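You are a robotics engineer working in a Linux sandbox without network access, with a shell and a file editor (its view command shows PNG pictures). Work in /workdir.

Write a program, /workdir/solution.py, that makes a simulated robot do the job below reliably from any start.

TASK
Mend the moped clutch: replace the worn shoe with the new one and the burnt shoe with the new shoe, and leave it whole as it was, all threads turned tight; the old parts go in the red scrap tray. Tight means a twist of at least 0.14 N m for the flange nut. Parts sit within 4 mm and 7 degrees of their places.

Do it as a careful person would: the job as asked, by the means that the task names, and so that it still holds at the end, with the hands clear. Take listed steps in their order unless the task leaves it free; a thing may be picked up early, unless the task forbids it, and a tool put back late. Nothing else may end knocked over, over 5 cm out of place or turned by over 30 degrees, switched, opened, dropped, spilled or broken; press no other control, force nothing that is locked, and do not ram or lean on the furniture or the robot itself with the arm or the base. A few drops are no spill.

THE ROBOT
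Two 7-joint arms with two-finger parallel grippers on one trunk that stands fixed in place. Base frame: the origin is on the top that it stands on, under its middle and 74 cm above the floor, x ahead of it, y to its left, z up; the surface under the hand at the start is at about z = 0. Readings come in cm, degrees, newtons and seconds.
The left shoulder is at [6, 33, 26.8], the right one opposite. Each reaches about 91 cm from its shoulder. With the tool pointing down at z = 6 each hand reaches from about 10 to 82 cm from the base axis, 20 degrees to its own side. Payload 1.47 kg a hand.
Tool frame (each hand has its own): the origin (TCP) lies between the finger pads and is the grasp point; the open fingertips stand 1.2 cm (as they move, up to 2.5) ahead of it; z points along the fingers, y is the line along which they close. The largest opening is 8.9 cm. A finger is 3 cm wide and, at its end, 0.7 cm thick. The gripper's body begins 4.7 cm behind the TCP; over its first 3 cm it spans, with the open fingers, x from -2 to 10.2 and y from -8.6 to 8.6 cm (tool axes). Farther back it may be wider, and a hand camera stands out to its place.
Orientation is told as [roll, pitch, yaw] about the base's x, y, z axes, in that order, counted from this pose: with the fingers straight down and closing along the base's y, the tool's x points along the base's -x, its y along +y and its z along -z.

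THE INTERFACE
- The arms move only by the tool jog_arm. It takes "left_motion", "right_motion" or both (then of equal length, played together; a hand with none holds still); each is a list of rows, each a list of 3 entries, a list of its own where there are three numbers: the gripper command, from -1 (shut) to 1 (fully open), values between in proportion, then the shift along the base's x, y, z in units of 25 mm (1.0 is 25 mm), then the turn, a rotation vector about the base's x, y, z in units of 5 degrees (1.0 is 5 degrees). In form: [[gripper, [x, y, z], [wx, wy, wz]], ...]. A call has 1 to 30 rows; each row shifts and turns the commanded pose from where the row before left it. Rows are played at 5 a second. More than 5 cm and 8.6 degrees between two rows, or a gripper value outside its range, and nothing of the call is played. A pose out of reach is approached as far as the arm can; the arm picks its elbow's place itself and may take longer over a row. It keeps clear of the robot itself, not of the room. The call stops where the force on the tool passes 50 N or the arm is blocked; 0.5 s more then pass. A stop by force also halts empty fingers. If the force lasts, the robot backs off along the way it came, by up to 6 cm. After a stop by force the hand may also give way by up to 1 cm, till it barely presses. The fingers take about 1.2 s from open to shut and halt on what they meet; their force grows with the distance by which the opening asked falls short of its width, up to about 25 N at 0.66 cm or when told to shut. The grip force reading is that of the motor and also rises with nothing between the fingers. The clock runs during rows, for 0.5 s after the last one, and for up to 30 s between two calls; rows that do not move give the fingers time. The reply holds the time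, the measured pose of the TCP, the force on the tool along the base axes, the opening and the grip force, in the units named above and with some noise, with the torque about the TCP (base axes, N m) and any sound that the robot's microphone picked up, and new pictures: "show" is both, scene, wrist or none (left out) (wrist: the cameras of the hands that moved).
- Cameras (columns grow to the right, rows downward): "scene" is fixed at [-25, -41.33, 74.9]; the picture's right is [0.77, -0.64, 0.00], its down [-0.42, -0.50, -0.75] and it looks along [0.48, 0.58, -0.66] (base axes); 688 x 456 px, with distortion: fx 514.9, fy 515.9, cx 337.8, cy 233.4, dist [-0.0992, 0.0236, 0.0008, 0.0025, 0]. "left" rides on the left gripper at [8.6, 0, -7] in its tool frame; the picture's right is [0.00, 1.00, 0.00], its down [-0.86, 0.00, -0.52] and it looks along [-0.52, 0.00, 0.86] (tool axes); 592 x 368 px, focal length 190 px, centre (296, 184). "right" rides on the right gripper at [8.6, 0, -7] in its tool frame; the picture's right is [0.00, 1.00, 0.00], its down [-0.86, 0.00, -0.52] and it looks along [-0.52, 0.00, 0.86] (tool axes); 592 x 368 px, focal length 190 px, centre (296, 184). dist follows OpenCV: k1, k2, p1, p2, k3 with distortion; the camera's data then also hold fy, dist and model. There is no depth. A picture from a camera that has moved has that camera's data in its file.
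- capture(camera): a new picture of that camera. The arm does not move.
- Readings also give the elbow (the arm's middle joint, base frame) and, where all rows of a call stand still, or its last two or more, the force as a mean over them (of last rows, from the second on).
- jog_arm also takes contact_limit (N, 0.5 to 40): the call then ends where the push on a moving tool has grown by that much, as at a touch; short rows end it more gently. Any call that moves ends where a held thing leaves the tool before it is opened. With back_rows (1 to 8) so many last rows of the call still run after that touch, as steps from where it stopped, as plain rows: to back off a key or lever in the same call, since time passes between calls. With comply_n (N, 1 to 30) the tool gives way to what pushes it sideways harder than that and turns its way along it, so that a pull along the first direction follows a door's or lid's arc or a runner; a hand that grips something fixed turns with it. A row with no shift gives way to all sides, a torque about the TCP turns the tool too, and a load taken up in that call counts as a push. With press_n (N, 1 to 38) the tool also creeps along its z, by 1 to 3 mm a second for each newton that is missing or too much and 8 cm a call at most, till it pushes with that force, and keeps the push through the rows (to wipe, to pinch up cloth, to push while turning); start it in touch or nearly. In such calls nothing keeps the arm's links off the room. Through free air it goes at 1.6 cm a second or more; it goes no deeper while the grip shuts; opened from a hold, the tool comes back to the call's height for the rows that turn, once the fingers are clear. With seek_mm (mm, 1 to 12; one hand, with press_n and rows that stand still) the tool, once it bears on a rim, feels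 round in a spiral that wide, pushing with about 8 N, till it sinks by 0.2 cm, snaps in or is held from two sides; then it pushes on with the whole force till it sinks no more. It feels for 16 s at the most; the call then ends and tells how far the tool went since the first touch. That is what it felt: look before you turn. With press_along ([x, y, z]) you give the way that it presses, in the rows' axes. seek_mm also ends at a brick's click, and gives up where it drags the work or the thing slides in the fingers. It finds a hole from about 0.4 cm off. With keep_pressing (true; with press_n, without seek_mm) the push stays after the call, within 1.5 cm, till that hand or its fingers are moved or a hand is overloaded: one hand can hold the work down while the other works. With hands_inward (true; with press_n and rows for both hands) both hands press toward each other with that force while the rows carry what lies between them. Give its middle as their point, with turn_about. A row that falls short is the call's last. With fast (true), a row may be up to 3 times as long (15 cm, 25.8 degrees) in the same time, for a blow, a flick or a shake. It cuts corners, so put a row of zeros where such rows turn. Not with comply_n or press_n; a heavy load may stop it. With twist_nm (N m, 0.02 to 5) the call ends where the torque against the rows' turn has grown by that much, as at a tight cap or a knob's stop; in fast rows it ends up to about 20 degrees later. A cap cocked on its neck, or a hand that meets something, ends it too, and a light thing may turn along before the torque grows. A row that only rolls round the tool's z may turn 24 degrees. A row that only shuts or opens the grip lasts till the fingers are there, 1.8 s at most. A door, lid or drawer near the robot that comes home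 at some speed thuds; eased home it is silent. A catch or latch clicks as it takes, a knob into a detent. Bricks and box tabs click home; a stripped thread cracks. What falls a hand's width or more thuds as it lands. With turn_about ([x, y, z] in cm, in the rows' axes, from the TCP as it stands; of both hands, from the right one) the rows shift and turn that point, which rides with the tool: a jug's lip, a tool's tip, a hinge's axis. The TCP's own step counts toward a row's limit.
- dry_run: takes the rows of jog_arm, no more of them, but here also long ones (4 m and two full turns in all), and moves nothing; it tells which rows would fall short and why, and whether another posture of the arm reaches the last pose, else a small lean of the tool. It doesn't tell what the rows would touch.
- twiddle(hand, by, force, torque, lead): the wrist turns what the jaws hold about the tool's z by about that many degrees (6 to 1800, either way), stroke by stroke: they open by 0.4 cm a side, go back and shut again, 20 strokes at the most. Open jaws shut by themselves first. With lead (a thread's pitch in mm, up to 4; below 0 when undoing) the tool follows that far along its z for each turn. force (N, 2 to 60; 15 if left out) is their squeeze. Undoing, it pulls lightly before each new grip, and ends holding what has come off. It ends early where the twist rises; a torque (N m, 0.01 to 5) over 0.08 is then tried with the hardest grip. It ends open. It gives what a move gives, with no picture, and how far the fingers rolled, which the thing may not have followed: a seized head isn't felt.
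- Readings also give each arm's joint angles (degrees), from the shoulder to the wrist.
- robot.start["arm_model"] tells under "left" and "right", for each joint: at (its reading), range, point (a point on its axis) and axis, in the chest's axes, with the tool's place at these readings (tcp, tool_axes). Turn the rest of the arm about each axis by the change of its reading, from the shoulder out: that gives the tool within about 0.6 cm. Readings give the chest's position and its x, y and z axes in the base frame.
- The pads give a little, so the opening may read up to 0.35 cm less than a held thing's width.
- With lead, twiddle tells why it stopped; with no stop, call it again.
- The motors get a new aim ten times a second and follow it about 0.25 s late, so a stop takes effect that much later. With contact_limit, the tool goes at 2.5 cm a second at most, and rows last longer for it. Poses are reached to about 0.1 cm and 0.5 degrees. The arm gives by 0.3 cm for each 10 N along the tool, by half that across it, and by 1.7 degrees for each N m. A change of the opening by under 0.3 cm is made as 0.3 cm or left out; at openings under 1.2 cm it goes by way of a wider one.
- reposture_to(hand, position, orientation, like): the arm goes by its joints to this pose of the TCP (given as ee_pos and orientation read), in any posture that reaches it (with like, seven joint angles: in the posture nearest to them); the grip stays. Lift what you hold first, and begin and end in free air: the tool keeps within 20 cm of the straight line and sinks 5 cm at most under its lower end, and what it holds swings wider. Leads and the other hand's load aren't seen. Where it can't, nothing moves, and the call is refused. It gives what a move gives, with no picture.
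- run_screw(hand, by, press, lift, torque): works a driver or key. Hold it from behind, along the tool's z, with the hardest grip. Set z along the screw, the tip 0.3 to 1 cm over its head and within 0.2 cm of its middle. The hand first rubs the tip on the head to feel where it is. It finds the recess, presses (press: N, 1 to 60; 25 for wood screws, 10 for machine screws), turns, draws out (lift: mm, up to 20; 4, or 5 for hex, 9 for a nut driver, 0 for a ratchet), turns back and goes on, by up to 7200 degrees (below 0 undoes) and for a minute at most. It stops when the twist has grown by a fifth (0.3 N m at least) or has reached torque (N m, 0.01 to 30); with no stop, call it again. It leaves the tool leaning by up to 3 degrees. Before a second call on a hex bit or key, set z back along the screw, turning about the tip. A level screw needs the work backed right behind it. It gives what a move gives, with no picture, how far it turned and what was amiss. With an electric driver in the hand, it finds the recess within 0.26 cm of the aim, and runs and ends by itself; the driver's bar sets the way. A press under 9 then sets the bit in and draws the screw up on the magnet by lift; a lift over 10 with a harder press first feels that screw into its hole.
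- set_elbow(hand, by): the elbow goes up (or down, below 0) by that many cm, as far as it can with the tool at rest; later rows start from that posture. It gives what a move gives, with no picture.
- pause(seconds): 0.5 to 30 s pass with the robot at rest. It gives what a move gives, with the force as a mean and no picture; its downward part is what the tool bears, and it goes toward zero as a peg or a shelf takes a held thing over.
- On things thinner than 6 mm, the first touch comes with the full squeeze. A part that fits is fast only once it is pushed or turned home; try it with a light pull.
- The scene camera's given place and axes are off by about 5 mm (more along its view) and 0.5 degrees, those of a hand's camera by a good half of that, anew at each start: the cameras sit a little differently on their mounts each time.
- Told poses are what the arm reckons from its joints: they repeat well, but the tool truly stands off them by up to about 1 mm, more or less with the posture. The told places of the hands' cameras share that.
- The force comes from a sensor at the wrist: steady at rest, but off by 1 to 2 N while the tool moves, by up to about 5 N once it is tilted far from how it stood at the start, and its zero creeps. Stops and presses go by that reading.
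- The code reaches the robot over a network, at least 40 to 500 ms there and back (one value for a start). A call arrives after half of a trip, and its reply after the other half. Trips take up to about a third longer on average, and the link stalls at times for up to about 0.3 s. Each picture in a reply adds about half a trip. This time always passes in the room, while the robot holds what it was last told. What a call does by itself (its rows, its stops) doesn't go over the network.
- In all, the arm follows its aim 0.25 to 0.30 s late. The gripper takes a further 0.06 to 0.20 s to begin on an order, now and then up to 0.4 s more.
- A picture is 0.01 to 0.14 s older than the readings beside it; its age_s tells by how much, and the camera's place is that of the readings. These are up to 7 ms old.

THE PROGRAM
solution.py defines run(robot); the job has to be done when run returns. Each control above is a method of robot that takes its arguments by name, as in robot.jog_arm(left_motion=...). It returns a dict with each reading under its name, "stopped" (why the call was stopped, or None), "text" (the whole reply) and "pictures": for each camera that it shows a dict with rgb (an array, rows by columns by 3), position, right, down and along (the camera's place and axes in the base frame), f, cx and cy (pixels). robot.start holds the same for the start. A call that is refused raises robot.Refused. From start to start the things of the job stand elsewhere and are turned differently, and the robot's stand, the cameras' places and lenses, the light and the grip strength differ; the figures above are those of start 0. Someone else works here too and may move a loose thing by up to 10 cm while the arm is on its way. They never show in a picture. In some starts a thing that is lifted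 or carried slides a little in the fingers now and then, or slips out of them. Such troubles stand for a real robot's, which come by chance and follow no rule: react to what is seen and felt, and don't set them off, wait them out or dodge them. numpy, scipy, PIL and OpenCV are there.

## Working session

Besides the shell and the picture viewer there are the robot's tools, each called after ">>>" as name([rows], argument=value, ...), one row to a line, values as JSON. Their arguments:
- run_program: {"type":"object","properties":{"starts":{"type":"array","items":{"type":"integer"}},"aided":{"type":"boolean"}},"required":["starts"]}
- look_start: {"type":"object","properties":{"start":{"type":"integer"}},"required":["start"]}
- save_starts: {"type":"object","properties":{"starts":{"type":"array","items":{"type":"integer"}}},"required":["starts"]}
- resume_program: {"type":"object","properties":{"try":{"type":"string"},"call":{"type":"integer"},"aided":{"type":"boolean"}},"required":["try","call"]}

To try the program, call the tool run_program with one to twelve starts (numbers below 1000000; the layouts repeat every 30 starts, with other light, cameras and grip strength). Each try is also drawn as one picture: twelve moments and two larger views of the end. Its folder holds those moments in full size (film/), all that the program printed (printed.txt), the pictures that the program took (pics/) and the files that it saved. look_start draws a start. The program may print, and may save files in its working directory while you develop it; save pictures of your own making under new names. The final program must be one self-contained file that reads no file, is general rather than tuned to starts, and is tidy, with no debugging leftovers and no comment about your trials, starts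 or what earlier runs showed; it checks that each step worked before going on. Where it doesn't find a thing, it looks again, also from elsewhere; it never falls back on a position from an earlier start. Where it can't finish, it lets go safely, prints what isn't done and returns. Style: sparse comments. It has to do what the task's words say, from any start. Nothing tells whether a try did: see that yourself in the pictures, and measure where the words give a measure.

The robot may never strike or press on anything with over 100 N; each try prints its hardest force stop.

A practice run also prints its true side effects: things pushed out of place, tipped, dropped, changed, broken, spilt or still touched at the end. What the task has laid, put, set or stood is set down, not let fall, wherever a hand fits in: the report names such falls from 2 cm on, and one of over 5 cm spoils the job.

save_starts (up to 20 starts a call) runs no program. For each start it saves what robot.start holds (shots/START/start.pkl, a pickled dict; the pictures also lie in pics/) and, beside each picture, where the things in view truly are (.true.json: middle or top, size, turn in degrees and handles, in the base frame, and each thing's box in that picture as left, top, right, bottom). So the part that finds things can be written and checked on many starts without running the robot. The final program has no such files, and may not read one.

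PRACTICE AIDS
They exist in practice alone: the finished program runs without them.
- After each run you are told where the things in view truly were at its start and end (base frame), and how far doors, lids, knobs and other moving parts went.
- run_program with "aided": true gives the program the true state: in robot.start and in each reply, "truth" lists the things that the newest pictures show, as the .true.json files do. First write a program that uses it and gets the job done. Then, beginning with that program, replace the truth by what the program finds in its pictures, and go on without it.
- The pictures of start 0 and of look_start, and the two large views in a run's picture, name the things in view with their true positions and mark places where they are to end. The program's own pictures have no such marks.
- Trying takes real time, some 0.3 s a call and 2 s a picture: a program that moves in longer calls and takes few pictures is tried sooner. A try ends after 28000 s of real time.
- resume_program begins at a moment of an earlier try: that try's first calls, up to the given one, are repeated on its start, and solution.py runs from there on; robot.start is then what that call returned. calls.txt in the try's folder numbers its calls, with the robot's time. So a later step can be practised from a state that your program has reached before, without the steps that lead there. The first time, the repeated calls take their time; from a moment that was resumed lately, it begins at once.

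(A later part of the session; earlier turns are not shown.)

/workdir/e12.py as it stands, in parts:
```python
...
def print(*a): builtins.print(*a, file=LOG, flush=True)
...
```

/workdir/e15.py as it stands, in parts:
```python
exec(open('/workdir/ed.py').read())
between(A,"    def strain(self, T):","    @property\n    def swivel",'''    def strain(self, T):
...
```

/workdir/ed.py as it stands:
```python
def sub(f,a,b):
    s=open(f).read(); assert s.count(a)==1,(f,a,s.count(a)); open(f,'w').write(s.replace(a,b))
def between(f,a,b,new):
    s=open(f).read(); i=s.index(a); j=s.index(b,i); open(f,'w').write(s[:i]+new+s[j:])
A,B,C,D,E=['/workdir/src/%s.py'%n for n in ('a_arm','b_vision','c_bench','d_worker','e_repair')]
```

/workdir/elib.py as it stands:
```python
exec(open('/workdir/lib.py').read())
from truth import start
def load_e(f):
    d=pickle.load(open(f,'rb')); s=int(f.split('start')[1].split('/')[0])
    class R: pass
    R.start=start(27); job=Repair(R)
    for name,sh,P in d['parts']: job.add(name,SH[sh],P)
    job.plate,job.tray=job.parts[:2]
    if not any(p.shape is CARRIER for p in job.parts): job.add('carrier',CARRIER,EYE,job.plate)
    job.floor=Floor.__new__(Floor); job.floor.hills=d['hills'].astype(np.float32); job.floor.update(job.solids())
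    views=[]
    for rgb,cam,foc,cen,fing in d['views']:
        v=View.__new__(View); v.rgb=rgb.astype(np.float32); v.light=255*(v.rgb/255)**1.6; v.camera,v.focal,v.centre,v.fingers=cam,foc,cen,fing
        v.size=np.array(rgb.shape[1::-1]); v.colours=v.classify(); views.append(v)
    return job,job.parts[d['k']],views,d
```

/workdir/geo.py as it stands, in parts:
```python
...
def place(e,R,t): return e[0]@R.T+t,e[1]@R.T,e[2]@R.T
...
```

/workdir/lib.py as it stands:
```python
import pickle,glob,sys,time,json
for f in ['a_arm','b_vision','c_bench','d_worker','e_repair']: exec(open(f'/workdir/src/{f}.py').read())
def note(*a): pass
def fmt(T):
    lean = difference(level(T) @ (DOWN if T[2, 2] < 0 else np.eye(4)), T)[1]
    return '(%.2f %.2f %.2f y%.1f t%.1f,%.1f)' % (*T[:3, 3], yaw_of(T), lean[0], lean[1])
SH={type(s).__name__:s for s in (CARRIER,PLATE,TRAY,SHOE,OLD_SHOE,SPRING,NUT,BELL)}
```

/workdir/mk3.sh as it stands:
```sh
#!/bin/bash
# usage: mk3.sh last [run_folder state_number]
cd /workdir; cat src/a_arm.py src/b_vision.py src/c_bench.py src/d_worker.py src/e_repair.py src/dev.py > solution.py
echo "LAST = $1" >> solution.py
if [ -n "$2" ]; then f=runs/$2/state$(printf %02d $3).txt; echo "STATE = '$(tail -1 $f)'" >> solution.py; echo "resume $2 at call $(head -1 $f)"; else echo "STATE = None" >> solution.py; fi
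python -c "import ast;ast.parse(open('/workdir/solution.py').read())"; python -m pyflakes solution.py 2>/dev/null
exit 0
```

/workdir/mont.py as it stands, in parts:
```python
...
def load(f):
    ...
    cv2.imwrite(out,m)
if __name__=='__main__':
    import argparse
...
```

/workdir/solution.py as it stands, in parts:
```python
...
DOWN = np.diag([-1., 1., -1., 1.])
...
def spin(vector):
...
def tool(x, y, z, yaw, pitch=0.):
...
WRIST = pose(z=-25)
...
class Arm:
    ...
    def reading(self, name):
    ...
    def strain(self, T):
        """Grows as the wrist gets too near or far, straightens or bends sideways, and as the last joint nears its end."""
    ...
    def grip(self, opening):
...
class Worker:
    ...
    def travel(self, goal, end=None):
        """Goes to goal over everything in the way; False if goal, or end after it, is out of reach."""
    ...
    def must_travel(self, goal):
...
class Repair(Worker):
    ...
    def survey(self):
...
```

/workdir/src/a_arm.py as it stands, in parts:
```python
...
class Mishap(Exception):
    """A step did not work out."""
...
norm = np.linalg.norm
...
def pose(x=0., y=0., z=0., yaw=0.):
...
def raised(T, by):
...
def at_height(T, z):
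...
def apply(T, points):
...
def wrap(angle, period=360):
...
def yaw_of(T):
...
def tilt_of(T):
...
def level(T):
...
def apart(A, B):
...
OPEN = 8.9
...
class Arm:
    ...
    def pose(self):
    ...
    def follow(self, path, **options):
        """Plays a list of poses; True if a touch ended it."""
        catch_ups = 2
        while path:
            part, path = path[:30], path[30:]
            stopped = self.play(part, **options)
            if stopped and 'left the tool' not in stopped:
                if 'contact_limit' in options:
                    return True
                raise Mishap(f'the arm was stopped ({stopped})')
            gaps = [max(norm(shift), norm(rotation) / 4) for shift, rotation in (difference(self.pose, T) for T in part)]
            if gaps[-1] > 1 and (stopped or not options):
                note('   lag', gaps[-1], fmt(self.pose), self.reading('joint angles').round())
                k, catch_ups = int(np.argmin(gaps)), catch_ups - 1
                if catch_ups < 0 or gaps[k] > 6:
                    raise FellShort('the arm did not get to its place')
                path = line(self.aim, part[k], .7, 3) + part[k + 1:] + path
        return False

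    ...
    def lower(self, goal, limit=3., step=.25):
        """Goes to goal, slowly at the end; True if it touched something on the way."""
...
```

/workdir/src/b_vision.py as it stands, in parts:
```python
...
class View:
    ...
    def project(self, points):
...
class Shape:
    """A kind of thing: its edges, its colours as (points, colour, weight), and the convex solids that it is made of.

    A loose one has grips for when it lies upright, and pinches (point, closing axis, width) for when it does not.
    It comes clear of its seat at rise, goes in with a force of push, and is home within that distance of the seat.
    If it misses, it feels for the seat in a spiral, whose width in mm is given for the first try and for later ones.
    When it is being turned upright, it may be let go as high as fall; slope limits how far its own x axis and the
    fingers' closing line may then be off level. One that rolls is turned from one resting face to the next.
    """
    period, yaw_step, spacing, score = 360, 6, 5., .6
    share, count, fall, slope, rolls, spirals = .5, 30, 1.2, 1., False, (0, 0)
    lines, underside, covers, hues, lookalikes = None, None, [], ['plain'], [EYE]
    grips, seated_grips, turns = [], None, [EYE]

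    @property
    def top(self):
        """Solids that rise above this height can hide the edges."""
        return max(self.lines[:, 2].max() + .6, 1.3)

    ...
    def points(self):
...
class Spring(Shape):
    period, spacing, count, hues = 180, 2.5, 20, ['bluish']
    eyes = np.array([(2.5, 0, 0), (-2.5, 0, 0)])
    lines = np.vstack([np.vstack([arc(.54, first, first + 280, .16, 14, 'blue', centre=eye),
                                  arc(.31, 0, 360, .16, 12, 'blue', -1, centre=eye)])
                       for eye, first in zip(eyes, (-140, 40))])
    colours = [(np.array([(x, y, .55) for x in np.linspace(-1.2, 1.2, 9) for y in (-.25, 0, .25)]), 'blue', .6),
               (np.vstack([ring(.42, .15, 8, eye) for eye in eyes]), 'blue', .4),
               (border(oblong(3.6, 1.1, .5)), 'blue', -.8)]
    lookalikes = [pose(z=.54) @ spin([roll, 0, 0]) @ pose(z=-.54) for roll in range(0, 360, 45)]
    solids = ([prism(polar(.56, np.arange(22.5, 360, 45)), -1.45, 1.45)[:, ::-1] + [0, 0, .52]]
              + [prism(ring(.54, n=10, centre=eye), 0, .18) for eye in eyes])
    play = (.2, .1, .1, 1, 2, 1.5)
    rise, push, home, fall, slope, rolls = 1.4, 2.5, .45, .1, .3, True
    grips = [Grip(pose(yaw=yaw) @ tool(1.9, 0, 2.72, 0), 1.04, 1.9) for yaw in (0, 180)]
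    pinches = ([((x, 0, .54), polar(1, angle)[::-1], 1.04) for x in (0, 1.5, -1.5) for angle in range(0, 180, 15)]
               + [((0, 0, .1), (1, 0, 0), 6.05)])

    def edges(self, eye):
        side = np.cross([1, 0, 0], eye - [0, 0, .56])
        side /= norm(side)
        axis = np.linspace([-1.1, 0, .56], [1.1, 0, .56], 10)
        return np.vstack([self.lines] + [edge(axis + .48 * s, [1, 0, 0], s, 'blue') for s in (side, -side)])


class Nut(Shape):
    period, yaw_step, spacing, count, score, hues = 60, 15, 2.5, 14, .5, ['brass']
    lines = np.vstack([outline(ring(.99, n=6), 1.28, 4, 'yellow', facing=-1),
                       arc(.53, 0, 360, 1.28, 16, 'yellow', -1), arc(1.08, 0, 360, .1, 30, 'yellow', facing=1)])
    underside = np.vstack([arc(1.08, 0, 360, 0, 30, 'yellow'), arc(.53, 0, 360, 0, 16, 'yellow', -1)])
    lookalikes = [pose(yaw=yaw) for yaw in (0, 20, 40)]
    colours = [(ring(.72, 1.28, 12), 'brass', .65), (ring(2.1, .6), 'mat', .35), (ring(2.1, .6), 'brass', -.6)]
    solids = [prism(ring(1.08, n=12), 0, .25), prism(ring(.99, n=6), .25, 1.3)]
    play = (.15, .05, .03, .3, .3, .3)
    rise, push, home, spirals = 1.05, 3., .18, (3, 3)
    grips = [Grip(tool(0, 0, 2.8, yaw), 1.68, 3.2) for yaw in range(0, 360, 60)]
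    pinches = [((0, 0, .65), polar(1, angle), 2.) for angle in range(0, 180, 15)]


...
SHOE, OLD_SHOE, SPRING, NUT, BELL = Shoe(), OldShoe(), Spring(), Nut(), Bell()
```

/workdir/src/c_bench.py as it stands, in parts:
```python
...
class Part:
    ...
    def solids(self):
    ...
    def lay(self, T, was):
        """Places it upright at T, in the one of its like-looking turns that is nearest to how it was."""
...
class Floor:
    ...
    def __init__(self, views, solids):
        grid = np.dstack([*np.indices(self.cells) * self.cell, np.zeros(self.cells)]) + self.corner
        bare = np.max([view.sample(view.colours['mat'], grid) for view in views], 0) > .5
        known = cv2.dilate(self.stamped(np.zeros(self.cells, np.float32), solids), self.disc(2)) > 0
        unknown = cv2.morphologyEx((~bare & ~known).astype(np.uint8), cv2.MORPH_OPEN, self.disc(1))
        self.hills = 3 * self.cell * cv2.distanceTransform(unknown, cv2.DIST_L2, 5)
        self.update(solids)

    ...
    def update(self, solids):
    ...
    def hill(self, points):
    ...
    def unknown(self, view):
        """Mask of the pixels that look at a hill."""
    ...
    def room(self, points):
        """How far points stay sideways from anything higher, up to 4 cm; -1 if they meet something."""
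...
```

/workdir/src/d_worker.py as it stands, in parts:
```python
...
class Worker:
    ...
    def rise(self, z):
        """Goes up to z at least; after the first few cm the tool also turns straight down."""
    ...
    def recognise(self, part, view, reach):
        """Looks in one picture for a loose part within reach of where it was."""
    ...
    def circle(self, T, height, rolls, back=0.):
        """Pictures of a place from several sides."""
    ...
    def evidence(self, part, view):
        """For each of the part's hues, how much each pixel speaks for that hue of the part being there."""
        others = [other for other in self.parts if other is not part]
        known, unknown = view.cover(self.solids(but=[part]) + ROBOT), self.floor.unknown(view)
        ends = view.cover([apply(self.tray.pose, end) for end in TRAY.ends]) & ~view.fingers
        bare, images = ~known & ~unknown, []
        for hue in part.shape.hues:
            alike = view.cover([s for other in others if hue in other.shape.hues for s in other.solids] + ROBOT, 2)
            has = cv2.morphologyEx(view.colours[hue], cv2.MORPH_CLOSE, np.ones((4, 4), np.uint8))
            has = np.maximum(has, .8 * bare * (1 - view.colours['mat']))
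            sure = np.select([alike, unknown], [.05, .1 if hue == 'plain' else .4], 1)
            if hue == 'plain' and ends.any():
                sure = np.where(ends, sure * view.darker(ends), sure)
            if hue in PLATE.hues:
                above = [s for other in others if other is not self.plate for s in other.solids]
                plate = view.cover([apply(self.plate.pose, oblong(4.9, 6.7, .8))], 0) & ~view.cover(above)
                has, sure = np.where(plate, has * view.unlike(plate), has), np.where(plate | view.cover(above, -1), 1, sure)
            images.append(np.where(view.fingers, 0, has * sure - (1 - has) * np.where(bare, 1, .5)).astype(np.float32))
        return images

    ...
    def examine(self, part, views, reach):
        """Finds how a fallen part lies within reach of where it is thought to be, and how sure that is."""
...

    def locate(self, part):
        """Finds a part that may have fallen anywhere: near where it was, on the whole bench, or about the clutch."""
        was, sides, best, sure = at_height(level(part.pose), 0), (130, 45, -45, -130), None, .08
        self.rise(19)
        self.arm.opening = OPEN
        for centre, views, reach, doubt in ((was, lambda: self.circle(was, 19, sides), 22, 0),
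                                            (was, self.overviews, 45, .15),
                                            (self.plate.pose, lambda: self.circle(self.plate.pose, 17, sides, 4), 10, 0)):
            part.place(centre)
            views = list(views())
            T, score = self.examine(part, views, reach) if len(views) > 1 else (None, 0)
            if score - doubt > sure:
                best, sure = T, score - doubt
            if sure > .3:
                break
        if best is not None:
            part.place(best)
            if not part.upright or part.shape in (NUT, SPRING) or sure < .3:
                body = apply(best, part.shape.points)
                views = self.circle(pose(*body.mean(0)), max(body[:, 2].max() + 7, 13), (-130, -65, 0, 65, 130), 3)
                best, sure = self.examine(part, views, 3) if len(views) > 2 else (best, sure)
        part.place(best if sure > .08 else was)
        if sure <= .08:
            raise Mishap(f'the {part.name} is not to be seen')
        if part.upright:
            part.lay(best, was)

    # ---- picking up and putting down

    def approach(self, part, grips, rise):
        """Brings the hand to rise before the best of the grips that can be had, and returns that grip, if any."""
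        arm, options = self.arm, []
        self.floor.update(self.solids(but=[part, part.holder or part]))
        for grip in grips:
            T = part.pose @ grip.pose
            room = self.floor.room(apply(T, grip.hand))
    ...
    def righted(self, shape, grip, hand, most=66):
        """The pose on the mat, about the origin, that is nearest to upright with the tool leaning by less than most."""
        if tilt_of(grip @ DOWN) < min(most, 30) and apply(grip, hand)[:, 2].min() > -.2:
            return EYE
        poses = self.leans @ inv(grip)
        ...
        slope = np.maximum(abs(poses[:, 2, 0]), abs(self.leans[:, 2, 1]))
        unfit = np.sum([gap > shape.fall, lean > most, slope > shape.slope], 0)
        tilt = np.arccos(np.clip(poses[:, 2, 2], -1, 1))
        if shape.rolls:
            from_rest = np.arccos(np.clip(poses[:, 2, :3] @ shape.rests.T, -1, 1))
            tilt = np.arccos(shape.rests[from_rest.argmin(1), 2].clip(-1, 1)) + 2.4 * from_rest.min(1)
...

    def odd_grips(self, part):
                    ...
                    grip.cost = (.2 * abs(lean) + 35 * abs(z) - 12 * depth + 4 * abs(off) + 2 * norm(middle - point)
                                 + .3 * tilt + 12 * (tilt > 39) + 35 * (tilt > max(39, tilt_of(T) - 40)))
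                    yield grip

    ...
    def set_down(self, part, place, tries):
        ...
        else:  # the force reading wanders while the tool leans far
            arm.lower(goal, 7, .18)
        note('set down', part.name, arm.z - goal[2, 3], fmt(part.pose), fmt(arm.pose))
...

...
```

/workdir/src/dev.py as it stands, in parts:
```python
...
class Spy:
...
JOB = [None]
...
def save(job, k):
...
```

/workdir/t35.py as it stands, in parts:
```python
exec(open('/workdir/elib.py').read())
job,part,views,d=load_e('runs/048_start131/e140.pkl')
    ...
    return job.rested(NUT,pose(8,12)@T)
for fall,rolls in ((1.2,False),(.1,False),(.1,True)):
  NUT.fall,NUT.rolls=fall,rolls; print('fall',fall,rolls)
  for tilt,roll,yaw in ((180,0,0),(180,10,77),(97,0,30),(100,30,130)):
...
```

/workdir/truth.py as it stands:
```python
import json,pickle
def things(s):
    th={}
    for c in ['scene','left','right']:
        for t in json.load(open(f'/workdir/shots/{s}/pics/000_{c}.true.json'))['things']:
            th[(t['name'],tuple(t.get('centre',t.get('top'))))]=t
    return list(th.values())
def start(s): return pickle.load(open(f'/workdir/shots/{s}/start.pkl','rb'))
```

```bash
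cd /workdir && rm -rf old/src_v7 && cp -r src old/src_v7 && python - <<'EOF'
exec(open('/workdir/ed.py').read())
sub(B,"""    When it is being turned upright, it may be let go as high as fall; slope limits how far its own x axis and the
    fingers' closing line may then be off level. One that rolls is turned from one resting face to the next.""",
"""    When it is being turned upright, it may be let go as high as falls (nearly upright, and on its side); slope limits
    how far its own x axis and the fingers' closing line may then be off level. One that rolls is turned face by face.""")
sub(B,"share, count, fall, slope, rolls, spirals = .5, 30, 1.2, 1., False, (0, 0)","share, count, falls, slope, rolls, spirals = .5, 30, (1.2, 1.2), 1., False, (0, 0)")
sub(B,"rise, push, home, fall, slope, rolls = 1.4, 2.5, .45, .1, .3, True","rise, push, home, falls, slope, rolls = 1.4, 2.5, .45, (.1, .1), .3, True")
sub(B,"rise, push, home, spirals = 1.05, 3., .18, (3, 3)","rise, push, home, falls, spirals = 1.05, 3., .18, (1.2, .1), (3, 3)")
sub(D,"""        unfit = np.sum([gap > shape.fall, lean > most, slope > shape.slope], 0)
        tilt = np.arccos(np.clip(poses[:, 2, 2], -1, 1))
""","""        tilt = np.arccos(np.clip(poses[:, 2, 2], -1, 1))
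        unfit = np.sum([gap > np.where(tilt < .9, *shape.falls), lean > most, slope > shape.slope], 0)
""")
sub(D,"+ .3 * tilt + 12 * (tilt > 39) + 35 * (tilt > max(39, tilt_of(T) - 40)))","+ .3 * tilt + 12 * (tilt > 39) + 12 * (tilt > 105) + 35 * (tilt > max(39, tilt_of(T) - 40)))")
sub('t35.py',"for fall,rolls in ((1.2,False),(.1,False),(.1,True)):\n  NUT.fall,NUT.rolls=fall,rolls; print('fall',fall,rolls)","if 1:")
EOF
python t35.py
```

```text
  from 180 n219: [c61 pre0 mid[-0.7 -0.   1.7] -> t115 gap0.00 lean65] [c62 pre0 mid[-0.7 -0.   1.7] -> t115 gap0.00 lean65] [c63 pre0 mid[-0.7 -0.   1.7] -> t115 gap-0.00 lean65]
  from 180 n227: [c62 pre0 mid[-0.7 -0.   1.7] -> t115 gap0.00 lean65] [c62 pre0 mid[-0.7 -0.   1.7] -> t115 gap0.00 lean65] [c63 pre0 mid[-0.7 -0.   1.7] -> t115 gap0.00 lean65]
  from 102 n35: [c27 pre15 mid[ 0.6 -0.   2.1] -> t37 gap0.92 lean65] [c27 pre15 mid[-0.1 -0.   2.1] -> t37 gap0.29 lean65] [c38 pre15 mid[-0.8 -0.   2.1] -> t37 gap-0.00 lean65]
  from 95 n46: [c35 pre0 mid[ 0.1 -0.   2.1] -> t50 gap1.17 lean45] [c45 pre0 mid[ 0.8 -0.   2.1] -> t50 gap0.68 lean45] [c46 pre21 mid[-0.6 -0.   2.1] -> t40 gap0.59 lean40]
```

```bash
cd /workdir && python - <<'EOF'
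exec(open('/workdir/ed.py').read())
sub(D,"np.where(tilt < .9, *shape.falls)","np.where(tilt < .7, *shape.falls)")
sub(D,"            arm.lower(goal, 7, .18)","            arm.lower(raised(goal, -.1), 7, .18)")
EOF
python t35.py | cut -c1-200
cat > t38.py <<'EOF'
import pickle,glob,numpy as np
rows=[]
for f in sorted(glob.glob('runs/0*/e*.pkl')):
    try: d=pickle.load(open(f,'rb'))
    except Exception as e: continue
    name=d['parts'][d['k']][0]
    tr=[t for t in d['truth'] or [] if name in t['name'] and 'centre' in t]
    if not tr: continue
    plate=d['parts'][0][2]; near=min(np.hypot(*(np.array(t['centre'][:2])-plate[:2,3])) for t in tr) if name in('nut','bell') else np.hypot(*(d['parts'][d['k']][2][:2,3]-plate[:2,3]))
    rows.append((f,name,d['reach'],round(near,1),len(d['views'])))
pickle.dump(rows,open('elist.pkl','wb'))
from collections import Counter
print(Counter((r[1],r[2],r[3]<10) for r in rows))
EOF
python t38.py
```

```text
  from 180 n219: [c61 pre0 mid[-0.7 -0.   1.7] -> t115 gap0.00 lean65] [c62 pre0 mid[-0.7 -0.   1.7] -> t115 gap0.00 lean65] [c63 pre0 mid[-0.7 -0.   1.7] -> t115 gap-0.00 lean65]
  from 180 n227: [c62 pre0 mid[-0.7 -0.   1.7] -> t115 gap0.00 lean65] [c62 pre0 mid[-0.7 -0.   1.7] -> t115 gap0.00 lean65] [c63 pre0 mid[-0.7 -0.   1.7] -> t115 gap0.00 lean65]
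  from 102 n35: [c27 pre15 mid[ 0.6 -0.   2.1] -> t37 gap0.92 lean65] [c27 pre15 mid[-0.1 -0.   2.1] -> t37 gap0.29 lean65] [c38 pre15 mid[-0.8 -0.   2.1] -> t37 gap-0.00 lean65]
  from 95 n46: [c46 pre21 mid[-0.6 -0.   2.1] -> t40 gap0.59 lean40] [c48 pre21 mid[-1.1 -0.   2.2] -> t40 gap0.85 lean40] [c50 pre15 mid[-1.1 -0.   2.2] -> t40 gap0.87 lean40]
Counter({('spring', 22, np.False_): 235, ('spring', 3, np.False_): 183, ('nut', 3, np.False_): 168, ('nut', 22, np.False_): 161, ('new shoe', 22, np.False_): 69, ('spring', 22, np.True_): 52, ('new shoe', 3, np.False_): 48, ('bell', 22, np.False_): 37, ('spring', 3, np.True_): 36, ('worn shoe', 22, np.False_): 28, ('nut', 22, np.True_): 27, ('nut', 3, np.True_): 26, ('worn shoe', 3, np.False_): 24, ('burnt shoe', 3, np.False_): 22, ('bell', 22, np.True_): 22, ('nut', 45, np.True_): 21, ('burnt shoe', 22, np.False_): 21, ('bell', 3, np.True_): 20, ('bell', 3, np.False_): 18, ('nut', 10, np.True_): 17, ('new shoe', 22, np.True_): 15, ('nut', 20, np.False_): 6, ('new shoe', 3, np.True_): 6, ('spring', 45, np.False_): 4, ('bell', 45, np.True_): 3, ('new shoe', 20, np.False_): 2, ('bell', 20, np.False_): 2, ('new shoe', 20, np.True_): 2, ('spring', 20, np.False_): 2, ('worn shoe', 22, np.True_): 2, ('burnt shoe', 20, np.True_): 1, ('spring', 20, np.True_): 1, ('spring', 45, np.True_): 1, ('nut', 45, np.False_): 1, ('bell', 10, np.True_): 1, ('burnt shoe', 45, np.False_): 1, ('burnt shoe', 3, np.True_): 1, ('worn shoe', 3, np.True_): 1, ('worn shoe', 45, np.False_): 1})
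```

```bash
cd /workdir && python - <<'EOF'
exec(open('/workdir/ed.py').read())
sub(D,"sure = np.select([alike, unknown], [.05, .1 if hue == 'plain' else .4], 1)","sure = np.where(alike | unknown, .05, 1)")
between(D,"    def locate(self, part):","    # ---- picking up",'''    def unhidden(self, part, views):
        """The views in which nothing stands before a part, or all of them if those are too few."""
        self.floor.update(self.solids(but=[part]))
        middle = apply(part.pose, part.shape.middle)
        clear = [view for view in views if self.floor.room(np.linspace(middle, view.camera[:3, 3], 30)[2:]) >= 0]
        return clear if len(clear) > 1 else views

    def catch_up(self, part, views):
        """Finds the large loose parts again, which may have been moved, so that they are not taken for the part."""
        for other in self.parts:
            if other.upright and other.shape in (SHOE, BELL) and other.shape is not part.shape:
                any(self.recognise(other, view, 10) for view in views)

    def locate(self, part):
        """Finds a part that may have fallen anywhere: near where it was, on the whole bench, or about the clutch."""
        was, sides, best, sure = at_height(level(part.pose), 0), (130, 45, -45, -130), None, .08
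        self.rise(19)
        self.arm.opening = OPEN
        for centre, views, reach, doubt in ((was, lambda: self.circle(was, 19, sides), 22, 0),
                                            (was, self.overviews, 45, .15),
                                            (self.plate.pose, lambda: self.circle(self.plate.pose, 21, sides), 10, 0)):
            part.place(centre)
            views = list(views())
            self.catch_up(part, views)
            T, score = self.examine(part, views, reach) if len(views) > 1 else (None, 0)
            if score - doubt > sure:
                best, sure = T, score - doubt
            if sure > .3:
                break
        if best is not None:
            part.place(best)
            if not part.upright or part.shape in (NUT, SPRING) or sure < .3:
                body = apply(best, part.shape.points)
                views = self.circle(pose(*body.mean(0)), max(body[:, 2].max() + 7, 13), range(-130, 131, 52), 3)
                best, sure = self.examine(part, self.unhidden(part, views), 3) if len(views) > 2 else (best, sure)
        part.place(best if sure > .08 else was)
        if sure <= .08:
            raise Mishap(f'the {part.name} is not to be seen')
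        if part.upright:
            part.lay(best, was)

''')
sub(D,"self.circle(self.plate.pose, 21, sides), 10, 0))","self.circle(self.plate.pose, 17, sides, 4), 10, 0))")
EOF
cat > t39.py <<'EOF'
import sys,os
SRC=sys.argv[1]
_l=open('/workdir/elib.py').read().replace("exec(open('/workdir/lib.py').read())","exec(open('/workdir/lib.py').read().replace('/workdir/src/','/workdir/%s/'%SRC))")
exec(_l)
from multiprocessing import Pool
cv2.setNumThreads(1)
def one(f):
  try:
    job,part,views,d=load_e(f); t0=time.time(); moved=[]
    if hasattr(job,'catch_up'):
        if d['reach']>3:
            before=[p.pose for p in job.parts]; job.catch_up(part,views)
            moved=[(p.name,round(apart(p.pose,b),1),round(wrap(yaw_of(p.pose)-yaw_of(b)))) for p,b in zip(job.parts,before) if apart(p.pose,b)>.4]
        else: views=job.unhidden(part,views)
    T,s=job.examine(part,views,d['reach'])
    mid=apply(T,(part.shape.points.min(0)+part.shape.points.max(0))/2)
    tr=min([t for t in d['truth'] if part.name in t['name'] and 'centre' in t],key=lambda t:norm(mid-t['centre']))
    return f,(part.name,d['reach'],s,norm(mid-tr['centre']),abs(tilt_of(T)-tr.get('tilt',0)),len(views),moved,time.time()-t0)
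  except Exception as e: return f,repr(e)
if __name__=='__main__':
    rows=pickle.load(open('elist.pkl','rb')); rng=np.random.default_rng(0)
    fs=[r[0] for r in rows if (r[3]<10 and rng.random()<.75) or rng.random()<.1]
    fs=sys.argv[3:] or fs
    res=dict(Pool(2).map(one,fs,1)); pickle.dump(res,open(sys.argv[2],'wb'))
    if sys.argv[3:]:
        for k,v in res.items(): print(k,v)
EOF
export OMP_NUM_THREADS=1 OPENBLAS_NUM_THREADS=1
python t39.py src /tmp/x.pkl runs/048_start4/e151.pkl runs/048_start23/e253.pkl runs/048_start23/e273.pkl runs/048_start23/e300.pkl runs/048_start23/e340.pkl runs/048_start23/e352.pkl
```

```text
runs/048_start4/e151.pkl ('nut', 22, 0.8251116530923523, np.float64(0.19751603773020382), np.float64(68.89831038797135), 4, [('new shoe', np.float64(4.4), -7)], 7.242781639099121)
runs/048_start23/e253.pkl ('nut', 3, 0.9880505435320796, np.float64(0.3293302054551318), np.float64(42.286604527047665), 2, [], 4.699499607086182)
runs/048_start23/e273.pkl ('nut', 22, 0.2682936891001098, np.float64(1.0025466324467949), np.float64(31.890344513020608), 4, [], 7.169214248657227)
runs/048_start23/e300.pkl ('nut', 45, 0.2535371884431542, np.float64(0.6063335536878453), np.float64(28.221859908004276), 8, [], 11.204603910446167)
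runs/048_start23/e340.pkl ('nut', 45, 0.28097079586069584, np.float64(72.76298033928535), np.float64(7.267138717447352), 8, [], 11.40223217010498)
runs/048_start23/e352.pkl ('nut', 10, 0.11704809052347497, np.float64(5.501858480440176), np.float64(48.56357195974149), 4, [], 6.983844995498657)
```

```bash
cd /workdir && export OMP_NUM_THREADS=1 OPENBLAS_NUM_THREADS=1; cat > t40.py <<'EOF'
exec(open('/workdir/elib.py').read())
from PIL import Image
rows=[]
for f in sys.argv[1:]:
    job,part,views,d=load_e(f)
    if d['reach']>3: job.catch_up(part,views)
    else: views=job.unhidden(part,views)
    T,s=job.examine(part,views,d['reach']); c=apply(T,part.shape.middle); print(f,s,c.round(1),fmt(T),job.floor.hill(c))
    row=[];row2=[]
    for v in views:
        u=v.project(c[None])[0].astype(int)
        if not((u>0).all() and (u<v.size).all()): continue
        ev=job.evidence(part,v)[0]; a=v.rgb.astype(np.uint8).copy(); b=np.dstack([np.clip(127+127*ev,0,255).astype(np.uint8)]*3)
        out=[]
        for im in (a,b):
            im=np.pad(im,((200,200),(200,200),(0,0)))[u[1]+200-30:u[1]+200+30,u[0]+200-35:u[0]+200+35]
            im=cv2.resize(im,None,fx=4,fy=4,interpolation=cv2.INTER_CUBIC)
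            for sol in part.shape.solids:
                cv2.polylines(im,[cv2.convexHull(((v.project(apply(T,sol))-u+[35.5,30.5])*4).astype(np.int32))],True,(255,0,0),1)
            out.append(im)
        row.append(np.vstack(out))
    row=row[:5]
    while len(row)<5: row.append(np.zeros((480,280,3),np.uint8))
    rows.append(np.hstack(row))
Image.fromarray(np.vstack(rows)).save('v/a.png')
EOF
python t40.py runs/048_start23/e253.pkl runs/048_start23/e340.pkl
```

```text
runs/048_start23/e253.pkl 0.9880505435320796 [31.  9.  2.] (30.84 8.51 1.73 y-132.7 t-59.5,7.2) 0.0
runs/048_start23/e340.pkl 0.28097079586069584 [40.5 81.1  1. ] (40.88 81.54 1.06 y-136.9 t-80.4,32.5) 0.0
```

View /workdir/v/a.png

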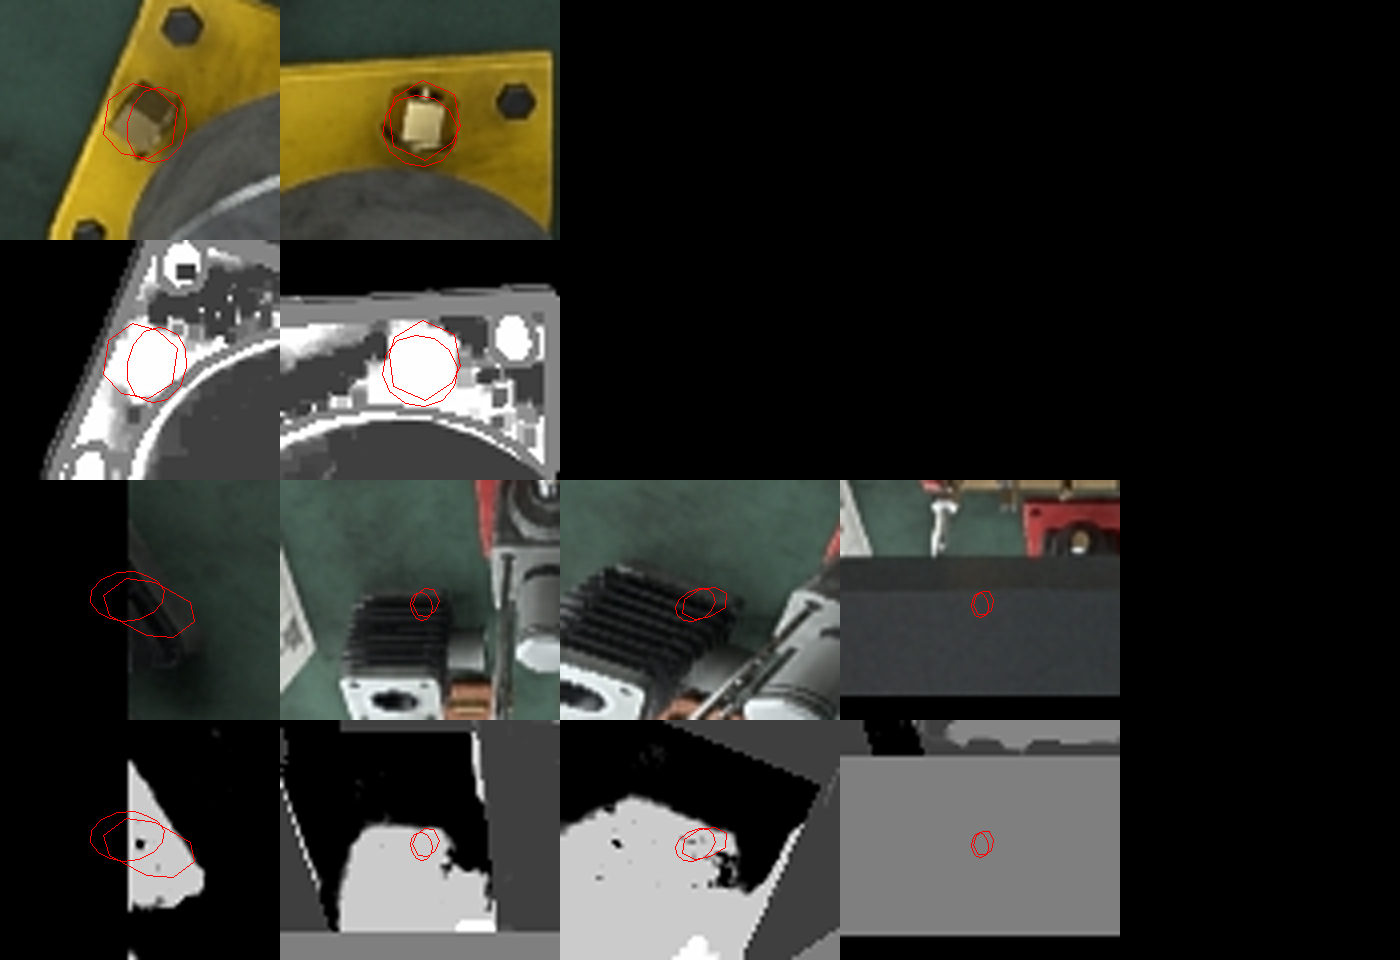

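```bash
cd /workdir && export OMP_NUM_THREADS=1 OPENBLAS_NUM_THREADS=1; python - <<'EOF'
exec(open('/workdir/ed.py').read())
sub(C,"""        self.hills = 3 * self.cell * cv2.distanceTransform(unknown, cv2.DIST_L2, 5)""","""        unknown[[0, -1]] = unknown[:, [0, -1]] = 1
        self.hills = 3 * self.cell * cv2.distanceTransform(unknown, cv2.DIST_L2, 5)""")
sub('elib.py',"job.floor.hills=d['hills'].astype(np.float32);","job.floor.hills=h=d['hills'].astype(np.float32); h[[0,-1]]=np.maximum(h[[0,-1]],1.5); h[:,[0,-1]]=np.maximum(h[:,[0,-1]],1.5);")
EOF
rm -rf old/src_v8; cp -r src old/src_v8
(python t39.py old/src_v7 /tmp/old.pkl; python t39.py old/src_v8 /tmp/new.pkl) > /tmp/t39.log 2>&1; cat /tmp/t39.log
```

```text
Still running in the background as job /tmp/bash_jobs.1000/a9aa1308d40c (pid 6119).
```

```bash
cd /workdir && grep -n -B12 -A4 "blocked" runs/048_start2/log.txt | cut -c1-190 | head -60
```

```text
232-[340 729]    path 9 
233-[341 732]    at (26.49 26.58 12.96 y-73.9 t-0.0,-0.2) [-24. -65.  45. 170.  42.  72.  89.]
234-[342 732]    found nut 1.06 [27.34 23.53  0.65] yaw -170 tilt 180 TRUE ([27.4, 23.4, 0.7], -142.0, 180)
235-[343 732]    path 2 
236-[344 742]    at (28.89 25.76 12.94 y-73.9 t-0.2,0.2) [-29. -58.  48. 166.  43.  68.  89.]
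237-[345 743]    reposture [ -6. -47.  24. 166.  21.  68. 106.] [-14. -48.  34. 167.  30.  59. 100.] None
238-[346 745]    reposture [ 17. -37.   0. 167.   0.  59. 124.] [ 16. -42.   2. 169.   2.  53. 122.] None
239-[347 745]    path 18 
240-[348 749]    at (27.33 23.49 7.38 y145.1 t0.1,0.2) [ 44. -35. -26. 174. -23.  41.   5.]
241-[348 749] approach nut 61.54 410 2.0 (27.34 23.53 2.47 y144.9 t0.0,0.0)
242-[351 757] gripped nut 2.08 -0.0 [0.6 0.3 1.6]
243-[353 759]    path 21 6 6 6 6 6 6 6 6 6 6 6 6 6 7 7 6 6 6 6 6 6
244:[354 765]    STOP stopped in row 20 (left hand): the arm was blocked (forearm on somethi [32.15, 24.44, 5.84] 2.08
245:[354 765] MISHAP Mishap('the arm was stopped (stopped in row 20 (left hand): the arm was blocked (forearm on something outside); the commanded pose is now the measured one)')
246-[356 768]    path 1 16
247-[357 769]    at (32.20 24.42 16.00 y69.1 t0.1,-0.0) [ 78. -60. -54. 156. -46.  75. -53.]
248-[358 771]    reposture [ 58. -51. -36. 156. -31.  75. -66.] [ 59. -45. -39. 158. -30.  63. -67.] None
249-[359 772]    reposture [ 39. -39. -20. 158. -15.  63. -80.] [ 41. -38. -23. 160. -17.  57. -79.] None
--
380-[536 1059]    at (27.50 16.69 13.06 y-157.9 t0.1,0.2) [  9. -37.  30. 163.  22.  53.  42.]
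381-[538 1059]    path 9 
382-[539 1062]    at (24.81 18.61 12.98 y-93.0 t-0.0,-0.2) [  1. -52.  40. 168.  35.  62.  97.]
383-[540 1062]    found nut 1.1 [24.66 15.66  0.65] yaw -13 tilt 180 TRUE ([24.7, 15.5, 0.7], -167.0, 180)
384-[541 1062]    path 17 
385-[542 1075]    at (24.14 16.09 7.44 y137.3 t0.1,0.1) [ 26. -30.  21. 172.  17.  38. -12.]
386-[542 1075] approach nut 72.24 109 2.0 (24.14 16.13 2.47 y137.4 t0.0,0.0)
387-[546 1084] gripped nut 2.16 -0.02 [-0.6  0.6  1.6]
388-[548 1086]    path 3 6 7 8
389-[549 1088]    at (24.11 16.16 8.02 y137.4 t0.0,0.0) [ 26. -32.  21. 171.  17.  40. -11.]
390-[550 1089]    reposture [ 43. -30.   0. 171.   0.  40.   0.] [ 42. -30.   1. 172.   1.  38.  -0.] None
391-[551 1089]    path 20 7 6 6 6 6 6 6 6 6 6 6 6 6 6 6 6 6 6 6 6
392:[552 1097]    STOP stopped in row 20 (left hand): the arm was blocked (forearm on somethi [26.97, 23.97, 5.87] 2.16
393:[552 1097] MISHAP Mishap('the arm was stopped (stopped in row 20 (left hand): the arm was blocked (forearm on something outside); the commanded pose is now the measured one)')
394-[554 1099]    path 1 16
395-[555 1101]    at (28.01 23.51 15.99 y58.8 t0.0,0.2) [ 78. -68. -49. 162. -45.  80. -57.]
396-[556 1102]    reposture [ 51. -54. -25. 162. -23.  80. -78.] [ 52. -50. -28. 164. -24.  64. -78.] None
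397-[557 1104]    reposture [ 23. -40.   0. 164.   0.  64. -98.] [ 25. -46.  -1. 166.  -1.  60. -97.] None
```

```bash
cd /workdir && ls shots/2/ shots/2/pics 2>/dev/null; python - <<'EOF'
import json,glob
for f in glob.glob('/workdir/shots/2/**/*scene*.true.json',recursive=True):
    d=json.load(open(f))
    for t in (d if isinstance(d,list) else d.get('things',d)): print({k:t[k] for k in t if k in('name','centre','size','yaw','top')})
EOF
python - <<'EOF'
import pickle,numpy as np,cv2
d=pickle.load(open('/workdir/runs/048_start2/e342.pkl','rb')); h=d['hills'].astype(np.float32)
im=cv2.applyColorMap(np.clip(h*8,0,255).astype(np.uint8),cv2.COLORMAP_JET); im[h==0]=0
im=cv2.resize(im[::-1,::-1],None,fx=2.5,fy=2.5,interpolation=cv2.INTER_NEAREST)
def px(x,y): return int((269-(y+60)*2)*2.5),int((219-(x+25)*2)*2.5)
for p in ((32.15,24.44),(26.97,23.97),(6,33)): cv2.circle(im,px(*p),4,(255,255,255),-1)
import glob
s=cv2.imread(glob.glob('/workdir/shots/2/pics/*scene.png')[0]); s=np.pad(s,((0,550-s.shape[0]),(0,0),(0,0)))
cv2.imwrite('/workdir/v/a.png',np.hstack([im,s]))
EOF
```

```text
shots/2/:
pics
start.pkl

shots/2/pics:
000_left.json
000_left.png
000_left.true.json
000_right.json
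000_right.png
000_right.true.json
000_scene.json
000_scene.png
000_scene.true.json
{'name': 'new shoe', 'centre': [30.5, 12.8, 1.4], 'size': [9.4, 6.2, 2.8], 'yaw': -3.0}
{'name': 'new shoe', 'centre': [32.7, -0.1, 1.4], 'size': [9.4, 6.2, 2.8], 'yaw': 47.0}
{'name': 'blue shoe spring', 'centre': [19.7, 5.7, 5.9], 'size': [6.1, 1.1, 1.0], 'yaw': 175.0}
{'name': 'clutch bell', 'centre': [19.5, 3.0, 6.1], 'size': [11.3, 11.2, 5.0], 'yaw': -90.0}
{'name': 'flange nut', 'centre': [19.5, 3.0, 9.3], 'size': [2.2, 2.1, 1.3], 'yaw': -90.0}
{'name': 'worn shoe', 'centre': [21.4, 2.8, 4.9], 'size': [9.4, 6.2, 2.8], 'yaw': -90.0}
{'name': 'burnt shoe', 'centre': [17.6, 3.2, 4.9], 'size': [9.4, 6.2, 2.8], 'yaw': 90.0}
{'name': 'red scrap tray', 'top': [20.5, -16.5, 0.4], 'size': [14.0, 18.0], 'yaw': -90.0}
{'name': 'clutch leaflet', 'centre': [51.1, 3.1, 13.3], 'size': [42.0, 19.3, 26.5], 'yaw': -93.0}
{'name': 'red plug cap', 'centre': [31.4, 43.8, 3.4], 'size': [2.0, 2.0, 5.0], 'yaw': -90.0}
{'name': 'red scrap tray', 'centre': [20.5, -16.5, 1.3], 'size': [15.0, 19.0, 2.5], 'yaw': -90.0}
{'name': 'long head nut', 'centre': [26.0, 40.6, 2.1], 'size': [1.3, 1.5, 2.4], 'yaw': -90.0}
{'name': 'long head nut', 'centre': [26.0, 45.0, 2.1], 'size': [1.3, 1.5, 2.4], 'yaw': -90.0}
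{'name': 'new spark plug', 'centre': [31.4, 51.6, 4.7], 'size': [2.4, 2.1, 6.9], 'yaw': -90.0}
{'name': 'long head nut', 'centre': [26.0, 49.4, 2.1], 'size': [1.3, 1.5, 2.4], 'yaw': -90.0}
{'name': 'wooden peg board', 'centre': [23.8, 47.2, 1.2], 'size': [17.2, 20.4, 2.4], 'yaw': -90.0}
```

View /workdir/v/a.png

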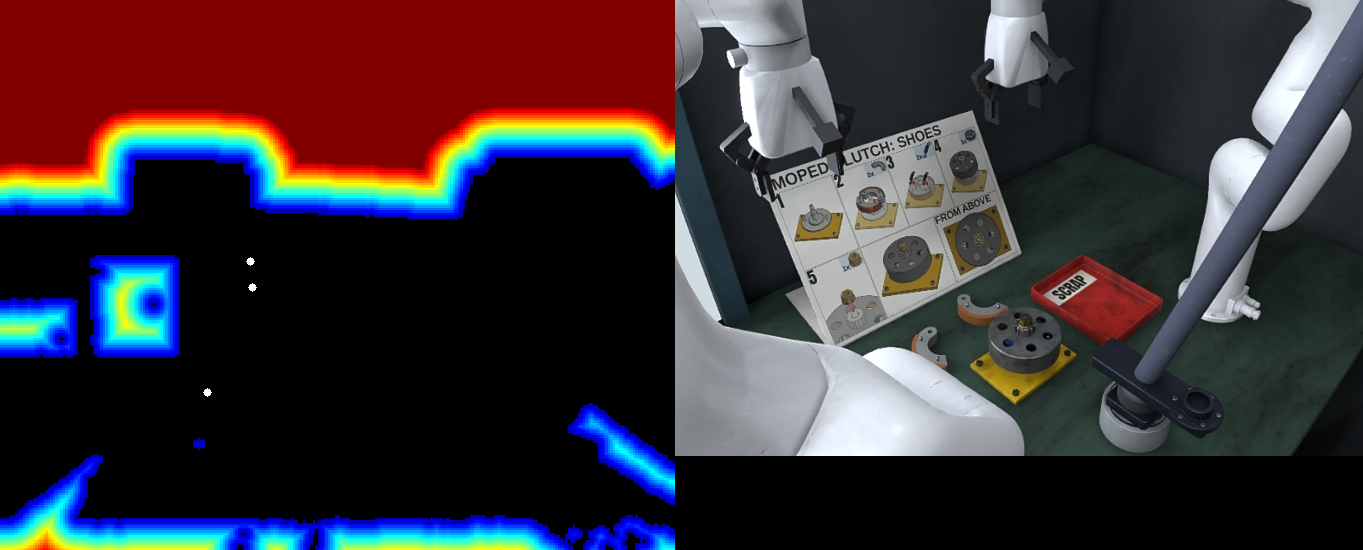

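```bash
cd /workdir && grep -E "^ *(353|354|355|356|552) " runs/048_start2/calls.txt | cut -c1-400; grep -c blocked runs/*/log.txt | grep -v ":0"; grep -h "blocked" runs/0[34]*/log.txt | grep STOP | cut -c1-150; python - <<'EOF'
import json,glob
for s in (2,):
  for f in glob.glob('/workdir/shots/%d/pics/*.true.json'%s):
    d=json.load(open(f))
    print(f,sorted({(t['name'],tuple(t.get('centre',())),tuple(t['size'])) for t in (d if isinstance(d,list) else d.get('things',d)) if t.get('centre',(0,0))[1]>30}))
EOF
```

```text
353 767.7 s jog_arm
354 768.5 s dry_run
355 769.4 s jog_arm
356 770.7 s reposture_to
552 1100.3 s dry_run
runs/032_start22/log.txt:10
runs/032_start25/log.txt:2
runs/048_start2/log.txt:4
[569 953]    STOP stopped in row 7 (left hand): the arm was blocked (forearm on somethin [25.37, 14.41, 23.74] 8.87
[572 955]    STOP stopped in row 2 (left hand): the arm was blocked (forearm on somethin [25.32, 14.35, 23.71] 6.03
[575 957]    STOP stopped in row 2 (left hand): the arm was blocked (forearm on somethin [25.28, 14.34, 23.68] 3.19
[579 960]    STOP stopped in row 2 (left hand): the arm was blocked (forearm on somethin [25.23, 14.32, 23.66] 5.19
[833 1530]    STOP stopped in row 23 (left hand): the arm was blocked (arm near the other [17.48, -15.94, 18.94] 8.85
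[354 765]    STOP stopped in row 20 (left hand): the arm was blocked (forearm on somethi [32.15, 24.44, 5.84] 2.08
[552 1097]    STOP stopped in row 20 (left hand): the arm was blocked (forearm on somethi [26.97, 23.97, 5.87] 2.16
/workdir/shots/2/pics/000_scene.true.json [('long head nut', (26.0, 40.6, 2.1), (1.3, 1.5, 2.4)), ('long head nut', (26.0, 45.0, 2.1), (1.3, 1.5, 2.4)), ('long head nut', (26.0, 49.4, 2.1), (1.3, 1.5, 2.4)), ('new spark plug', (31.4, 51.6, 4.7), (2.4, 2.1, 6.9)), ('red plug cap', (31.4, 43.8, 3.4), (2.0, 2.0, 5.0)), ('wooden peg board', (23.8, 47.2, 1.2), (17.2, 20.4, 2.4))]
/workdir/shots/2/pics/000_right.true.json [('long head nut', (26.0, 40.6, 2.1), (1.3, 1.5, 2.4)), ('long head nut', (26.0, 45.0, 2.1), (1.3, 1.5, 2.4)), ('long head nut', (26.0, 49.4, 2.1), (1.3, 1.5, 2.4)), ('new spark plug', (31.4, 51.6, 4.7), (2.4, 2.1, 6.9)), ('red plug cap', (31.4, 43.8, 3.4), (2.0, 2.0, 5.0)), ('wooden peg board', (23.8, 47.2, 1.2), (17.2, 20.4, 2.4))]
/workdir/shots/2/pics/000_left.true.json [('long head nut', (26.0, 40.6, 2.1), (1.3, 1.5, 2.4)), ('long head nut', (26.0, 45.0, 2.1), (1.3, 1.5, 2.4)), ('long head nut', (26.0, 49.4, 2.1), (1.3, 1.5, 2.4)), ('new spark plug', (31.4, 51.6, 4.7), (2.4, 2.1, 6.9)), ('red plug cap', (31.4, 43.8, 3.4), (2.0, 2.0, 5.0)), ('wooden peg board', (23.8, 47.2, 1.2), (17.2, 20.4, 2.4))]
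```

```bash
cd /workdir && ./mk3.sh 99 && cat >> solution.py <<'EOF'
def run(robot):
    robot = Spy(robot); job = JOB[0] = Repair(robot); job.survey(); arm = job.arm
    model = robot.start['arm_model']['left']; pickle.dump((model, robot.start['chest position']), open('model.pkl', 'wb'))
    for xy, yaw in (((32.15, 24.44), 69), ((26.97, 23.97), 59)):
        job.must_travel(tool(27, 20, 10, 140)); arm.grip(2.)
        for lean in (40, 55, 65):
            T = pose(*xy, 5.84, yaw) @ DOWN @ spin([0, lean, 0])
            if apply(T, np.array([8.6, 0, -7]))[2] < apply(T, np.array([0, 0, -7.]))[2]: T = pose(*xy, 5.84, yaw) @ DOWN @ spin([0, -lean, 0])
            try: ok = job.travel(T)
            except Mishap as e: ok = repr(e)
            print(lean, ok, round(arm.strain(T), 1), fmt(arm.pose), arm.reading('joint angles'), arm.reading('elbow'), (T @ WRIST)[:3, 3].round(1))
        robot.capture(camera='scene'); job.rise(20)
EOF
```

```text
(no output)
```

>>> run_program(starts=[2], aided=true)

```text
start 2: the program ran to its end; ended at 79 s after 52 calls; force stops 0; side effects: none; picture: runs/049_start2/film.png
truly, at the start (base frame, cm): new shoe middle [30.5, 12.8, 1.4], turned -3.0 degrees; new shoe middle [32.7, -0.1, 1.4], turned 47.0 degrees; blue shoe spring middle [19.7, 5.7, 5.9], turned 175.0 degrees; clutch bell middle [19.5, 3.0, 6.1], turned -90.0 degrees; flange nut middle [19.5, 3.0, 9.3], turned -90.0 degrees; worn shoe middle [21.4, 2.8, 4.9], turned -90.0 degrees; burnt shoe middle [17.6, 3.2, 4.9], turned 90.0 degrees; red scrap tray top [20.5, -16.5, 0.4], turned -90.0 degrees; clutch leaflet middle [51.1, 3.1, 13.3], turned -93.0 degrees; red plug cap middle [31.4, 43.8, 3.4], turned -90.0 degrees; red scrap tray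 middle [20.5, -16.5, 1.3], turned -90.0 degrees; long head nut middle [26.0, 40.6, 2.1], turned -90.0 degrees; long head nut middle [26.0, 45.0, 2.1], turned -90.0 degrees; new spark plug middle [31.4, 51.6, 4.7], turned -90.0 degrees; long head nut middle [26.0, 49.4, 2.1], turned -90.0 degrees; wooden peg board middle [23.8, 47.2, 1.2], turned -90.0 degrees
truly, at the end (base frame, cm): new shoe middle [30.5, 12.8, 1.4], turned -3.0 degrees; new shoe middle [32.7, -0.1, 1.4], turned 47.0 degrees; blue shoe spring middle [19.7, 5.7, 5.9], turned 175.0 degrees; clutch bell middle [19.5, 3.0, 6.1], turned -90.0 degrees; flange nut middle [19.5, 3.0, 9.3], turned -90.0 degrees; worn shoe middle [21.4, 2.8, 4.9], turned -90.0 degrees; red scrap tray top [20.5, -16.5, 0.4], turned -90.0 degrees; long head nut middle [26.0, 40.6, 2.1], turned -90.0 degrees; thick washer middle [20.8, 40.6, 2.1], turned -90.0 degrees; red plug cap middle [31.4, 43.8, 3.4], turned -90.0 degrees; hollow dowel middle [15.6, 40.6, 1.6], turned -90.0 degrees; long head nut middle [26.0, 45.0, 2.1], turned -90.0 degrees; thick washer middle [20.8, 45.0, 2.1], turned -90.0 degrees; wooden peg board middle [23.8, 47.2, 1.2], turned -90.0 degrees; long head nut middle [26.0, 49.4, 2.1], turned -90.0 degrees; thick washer middle [20.8, 49.4, 2.1], turned -90.0 degrees
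40 True 6.9 (32.16 24.48 5.83 y69.0 t-37.3,14.5) [  77.2  -41.   -92.8  157.5   -9.8   43.9 -110.3] [ 6.81 53.11 48.7 ] [37.9 39.4 25. ]
55 True 9.5 (32.25 24.48 5.83 y68.9 t-51.2,19.7) [  14.6   12.   -28.4  146.8   49.7   73.2 -164. ] [16.91 32.69 54.5 ] [39.5 43.6 20.2]
65 True 10.8 (32.13 24.43 5.83 y69.1 t-60.5,23.1) [   9.7   21.2  -27.3  141.5   51.9   84.2 -170.1] [21.09 32.88 52.41] [40.3 45.6 16.4]
40 True 7.2 (26.96 24.08 5.77 y59.0 t-34.4,20.6) [  71.   -51.2  -91.   162.   -25.9   52.3 -105.1] [ 3.51 56.3  45.09] [35.2 37.7 25. ]
55 True 9.6 (26.95 24.01 5.82 y59.2 t-47.1,28.0) [  18.4    7.7  -29.9  152.3   42.5   72.4 -166.6] [14.82 32.8  55.2 ] [37.5 41.5 20.2]
65 True 10.7 (27.01 23.92 5.82 y59.0 t-55.8,33.4) [  14.    18.9  -28.8  145.8   45.2   83.7 -173.8] [19.99 32.1  53.01] [38.6 43.4 16.4]
```

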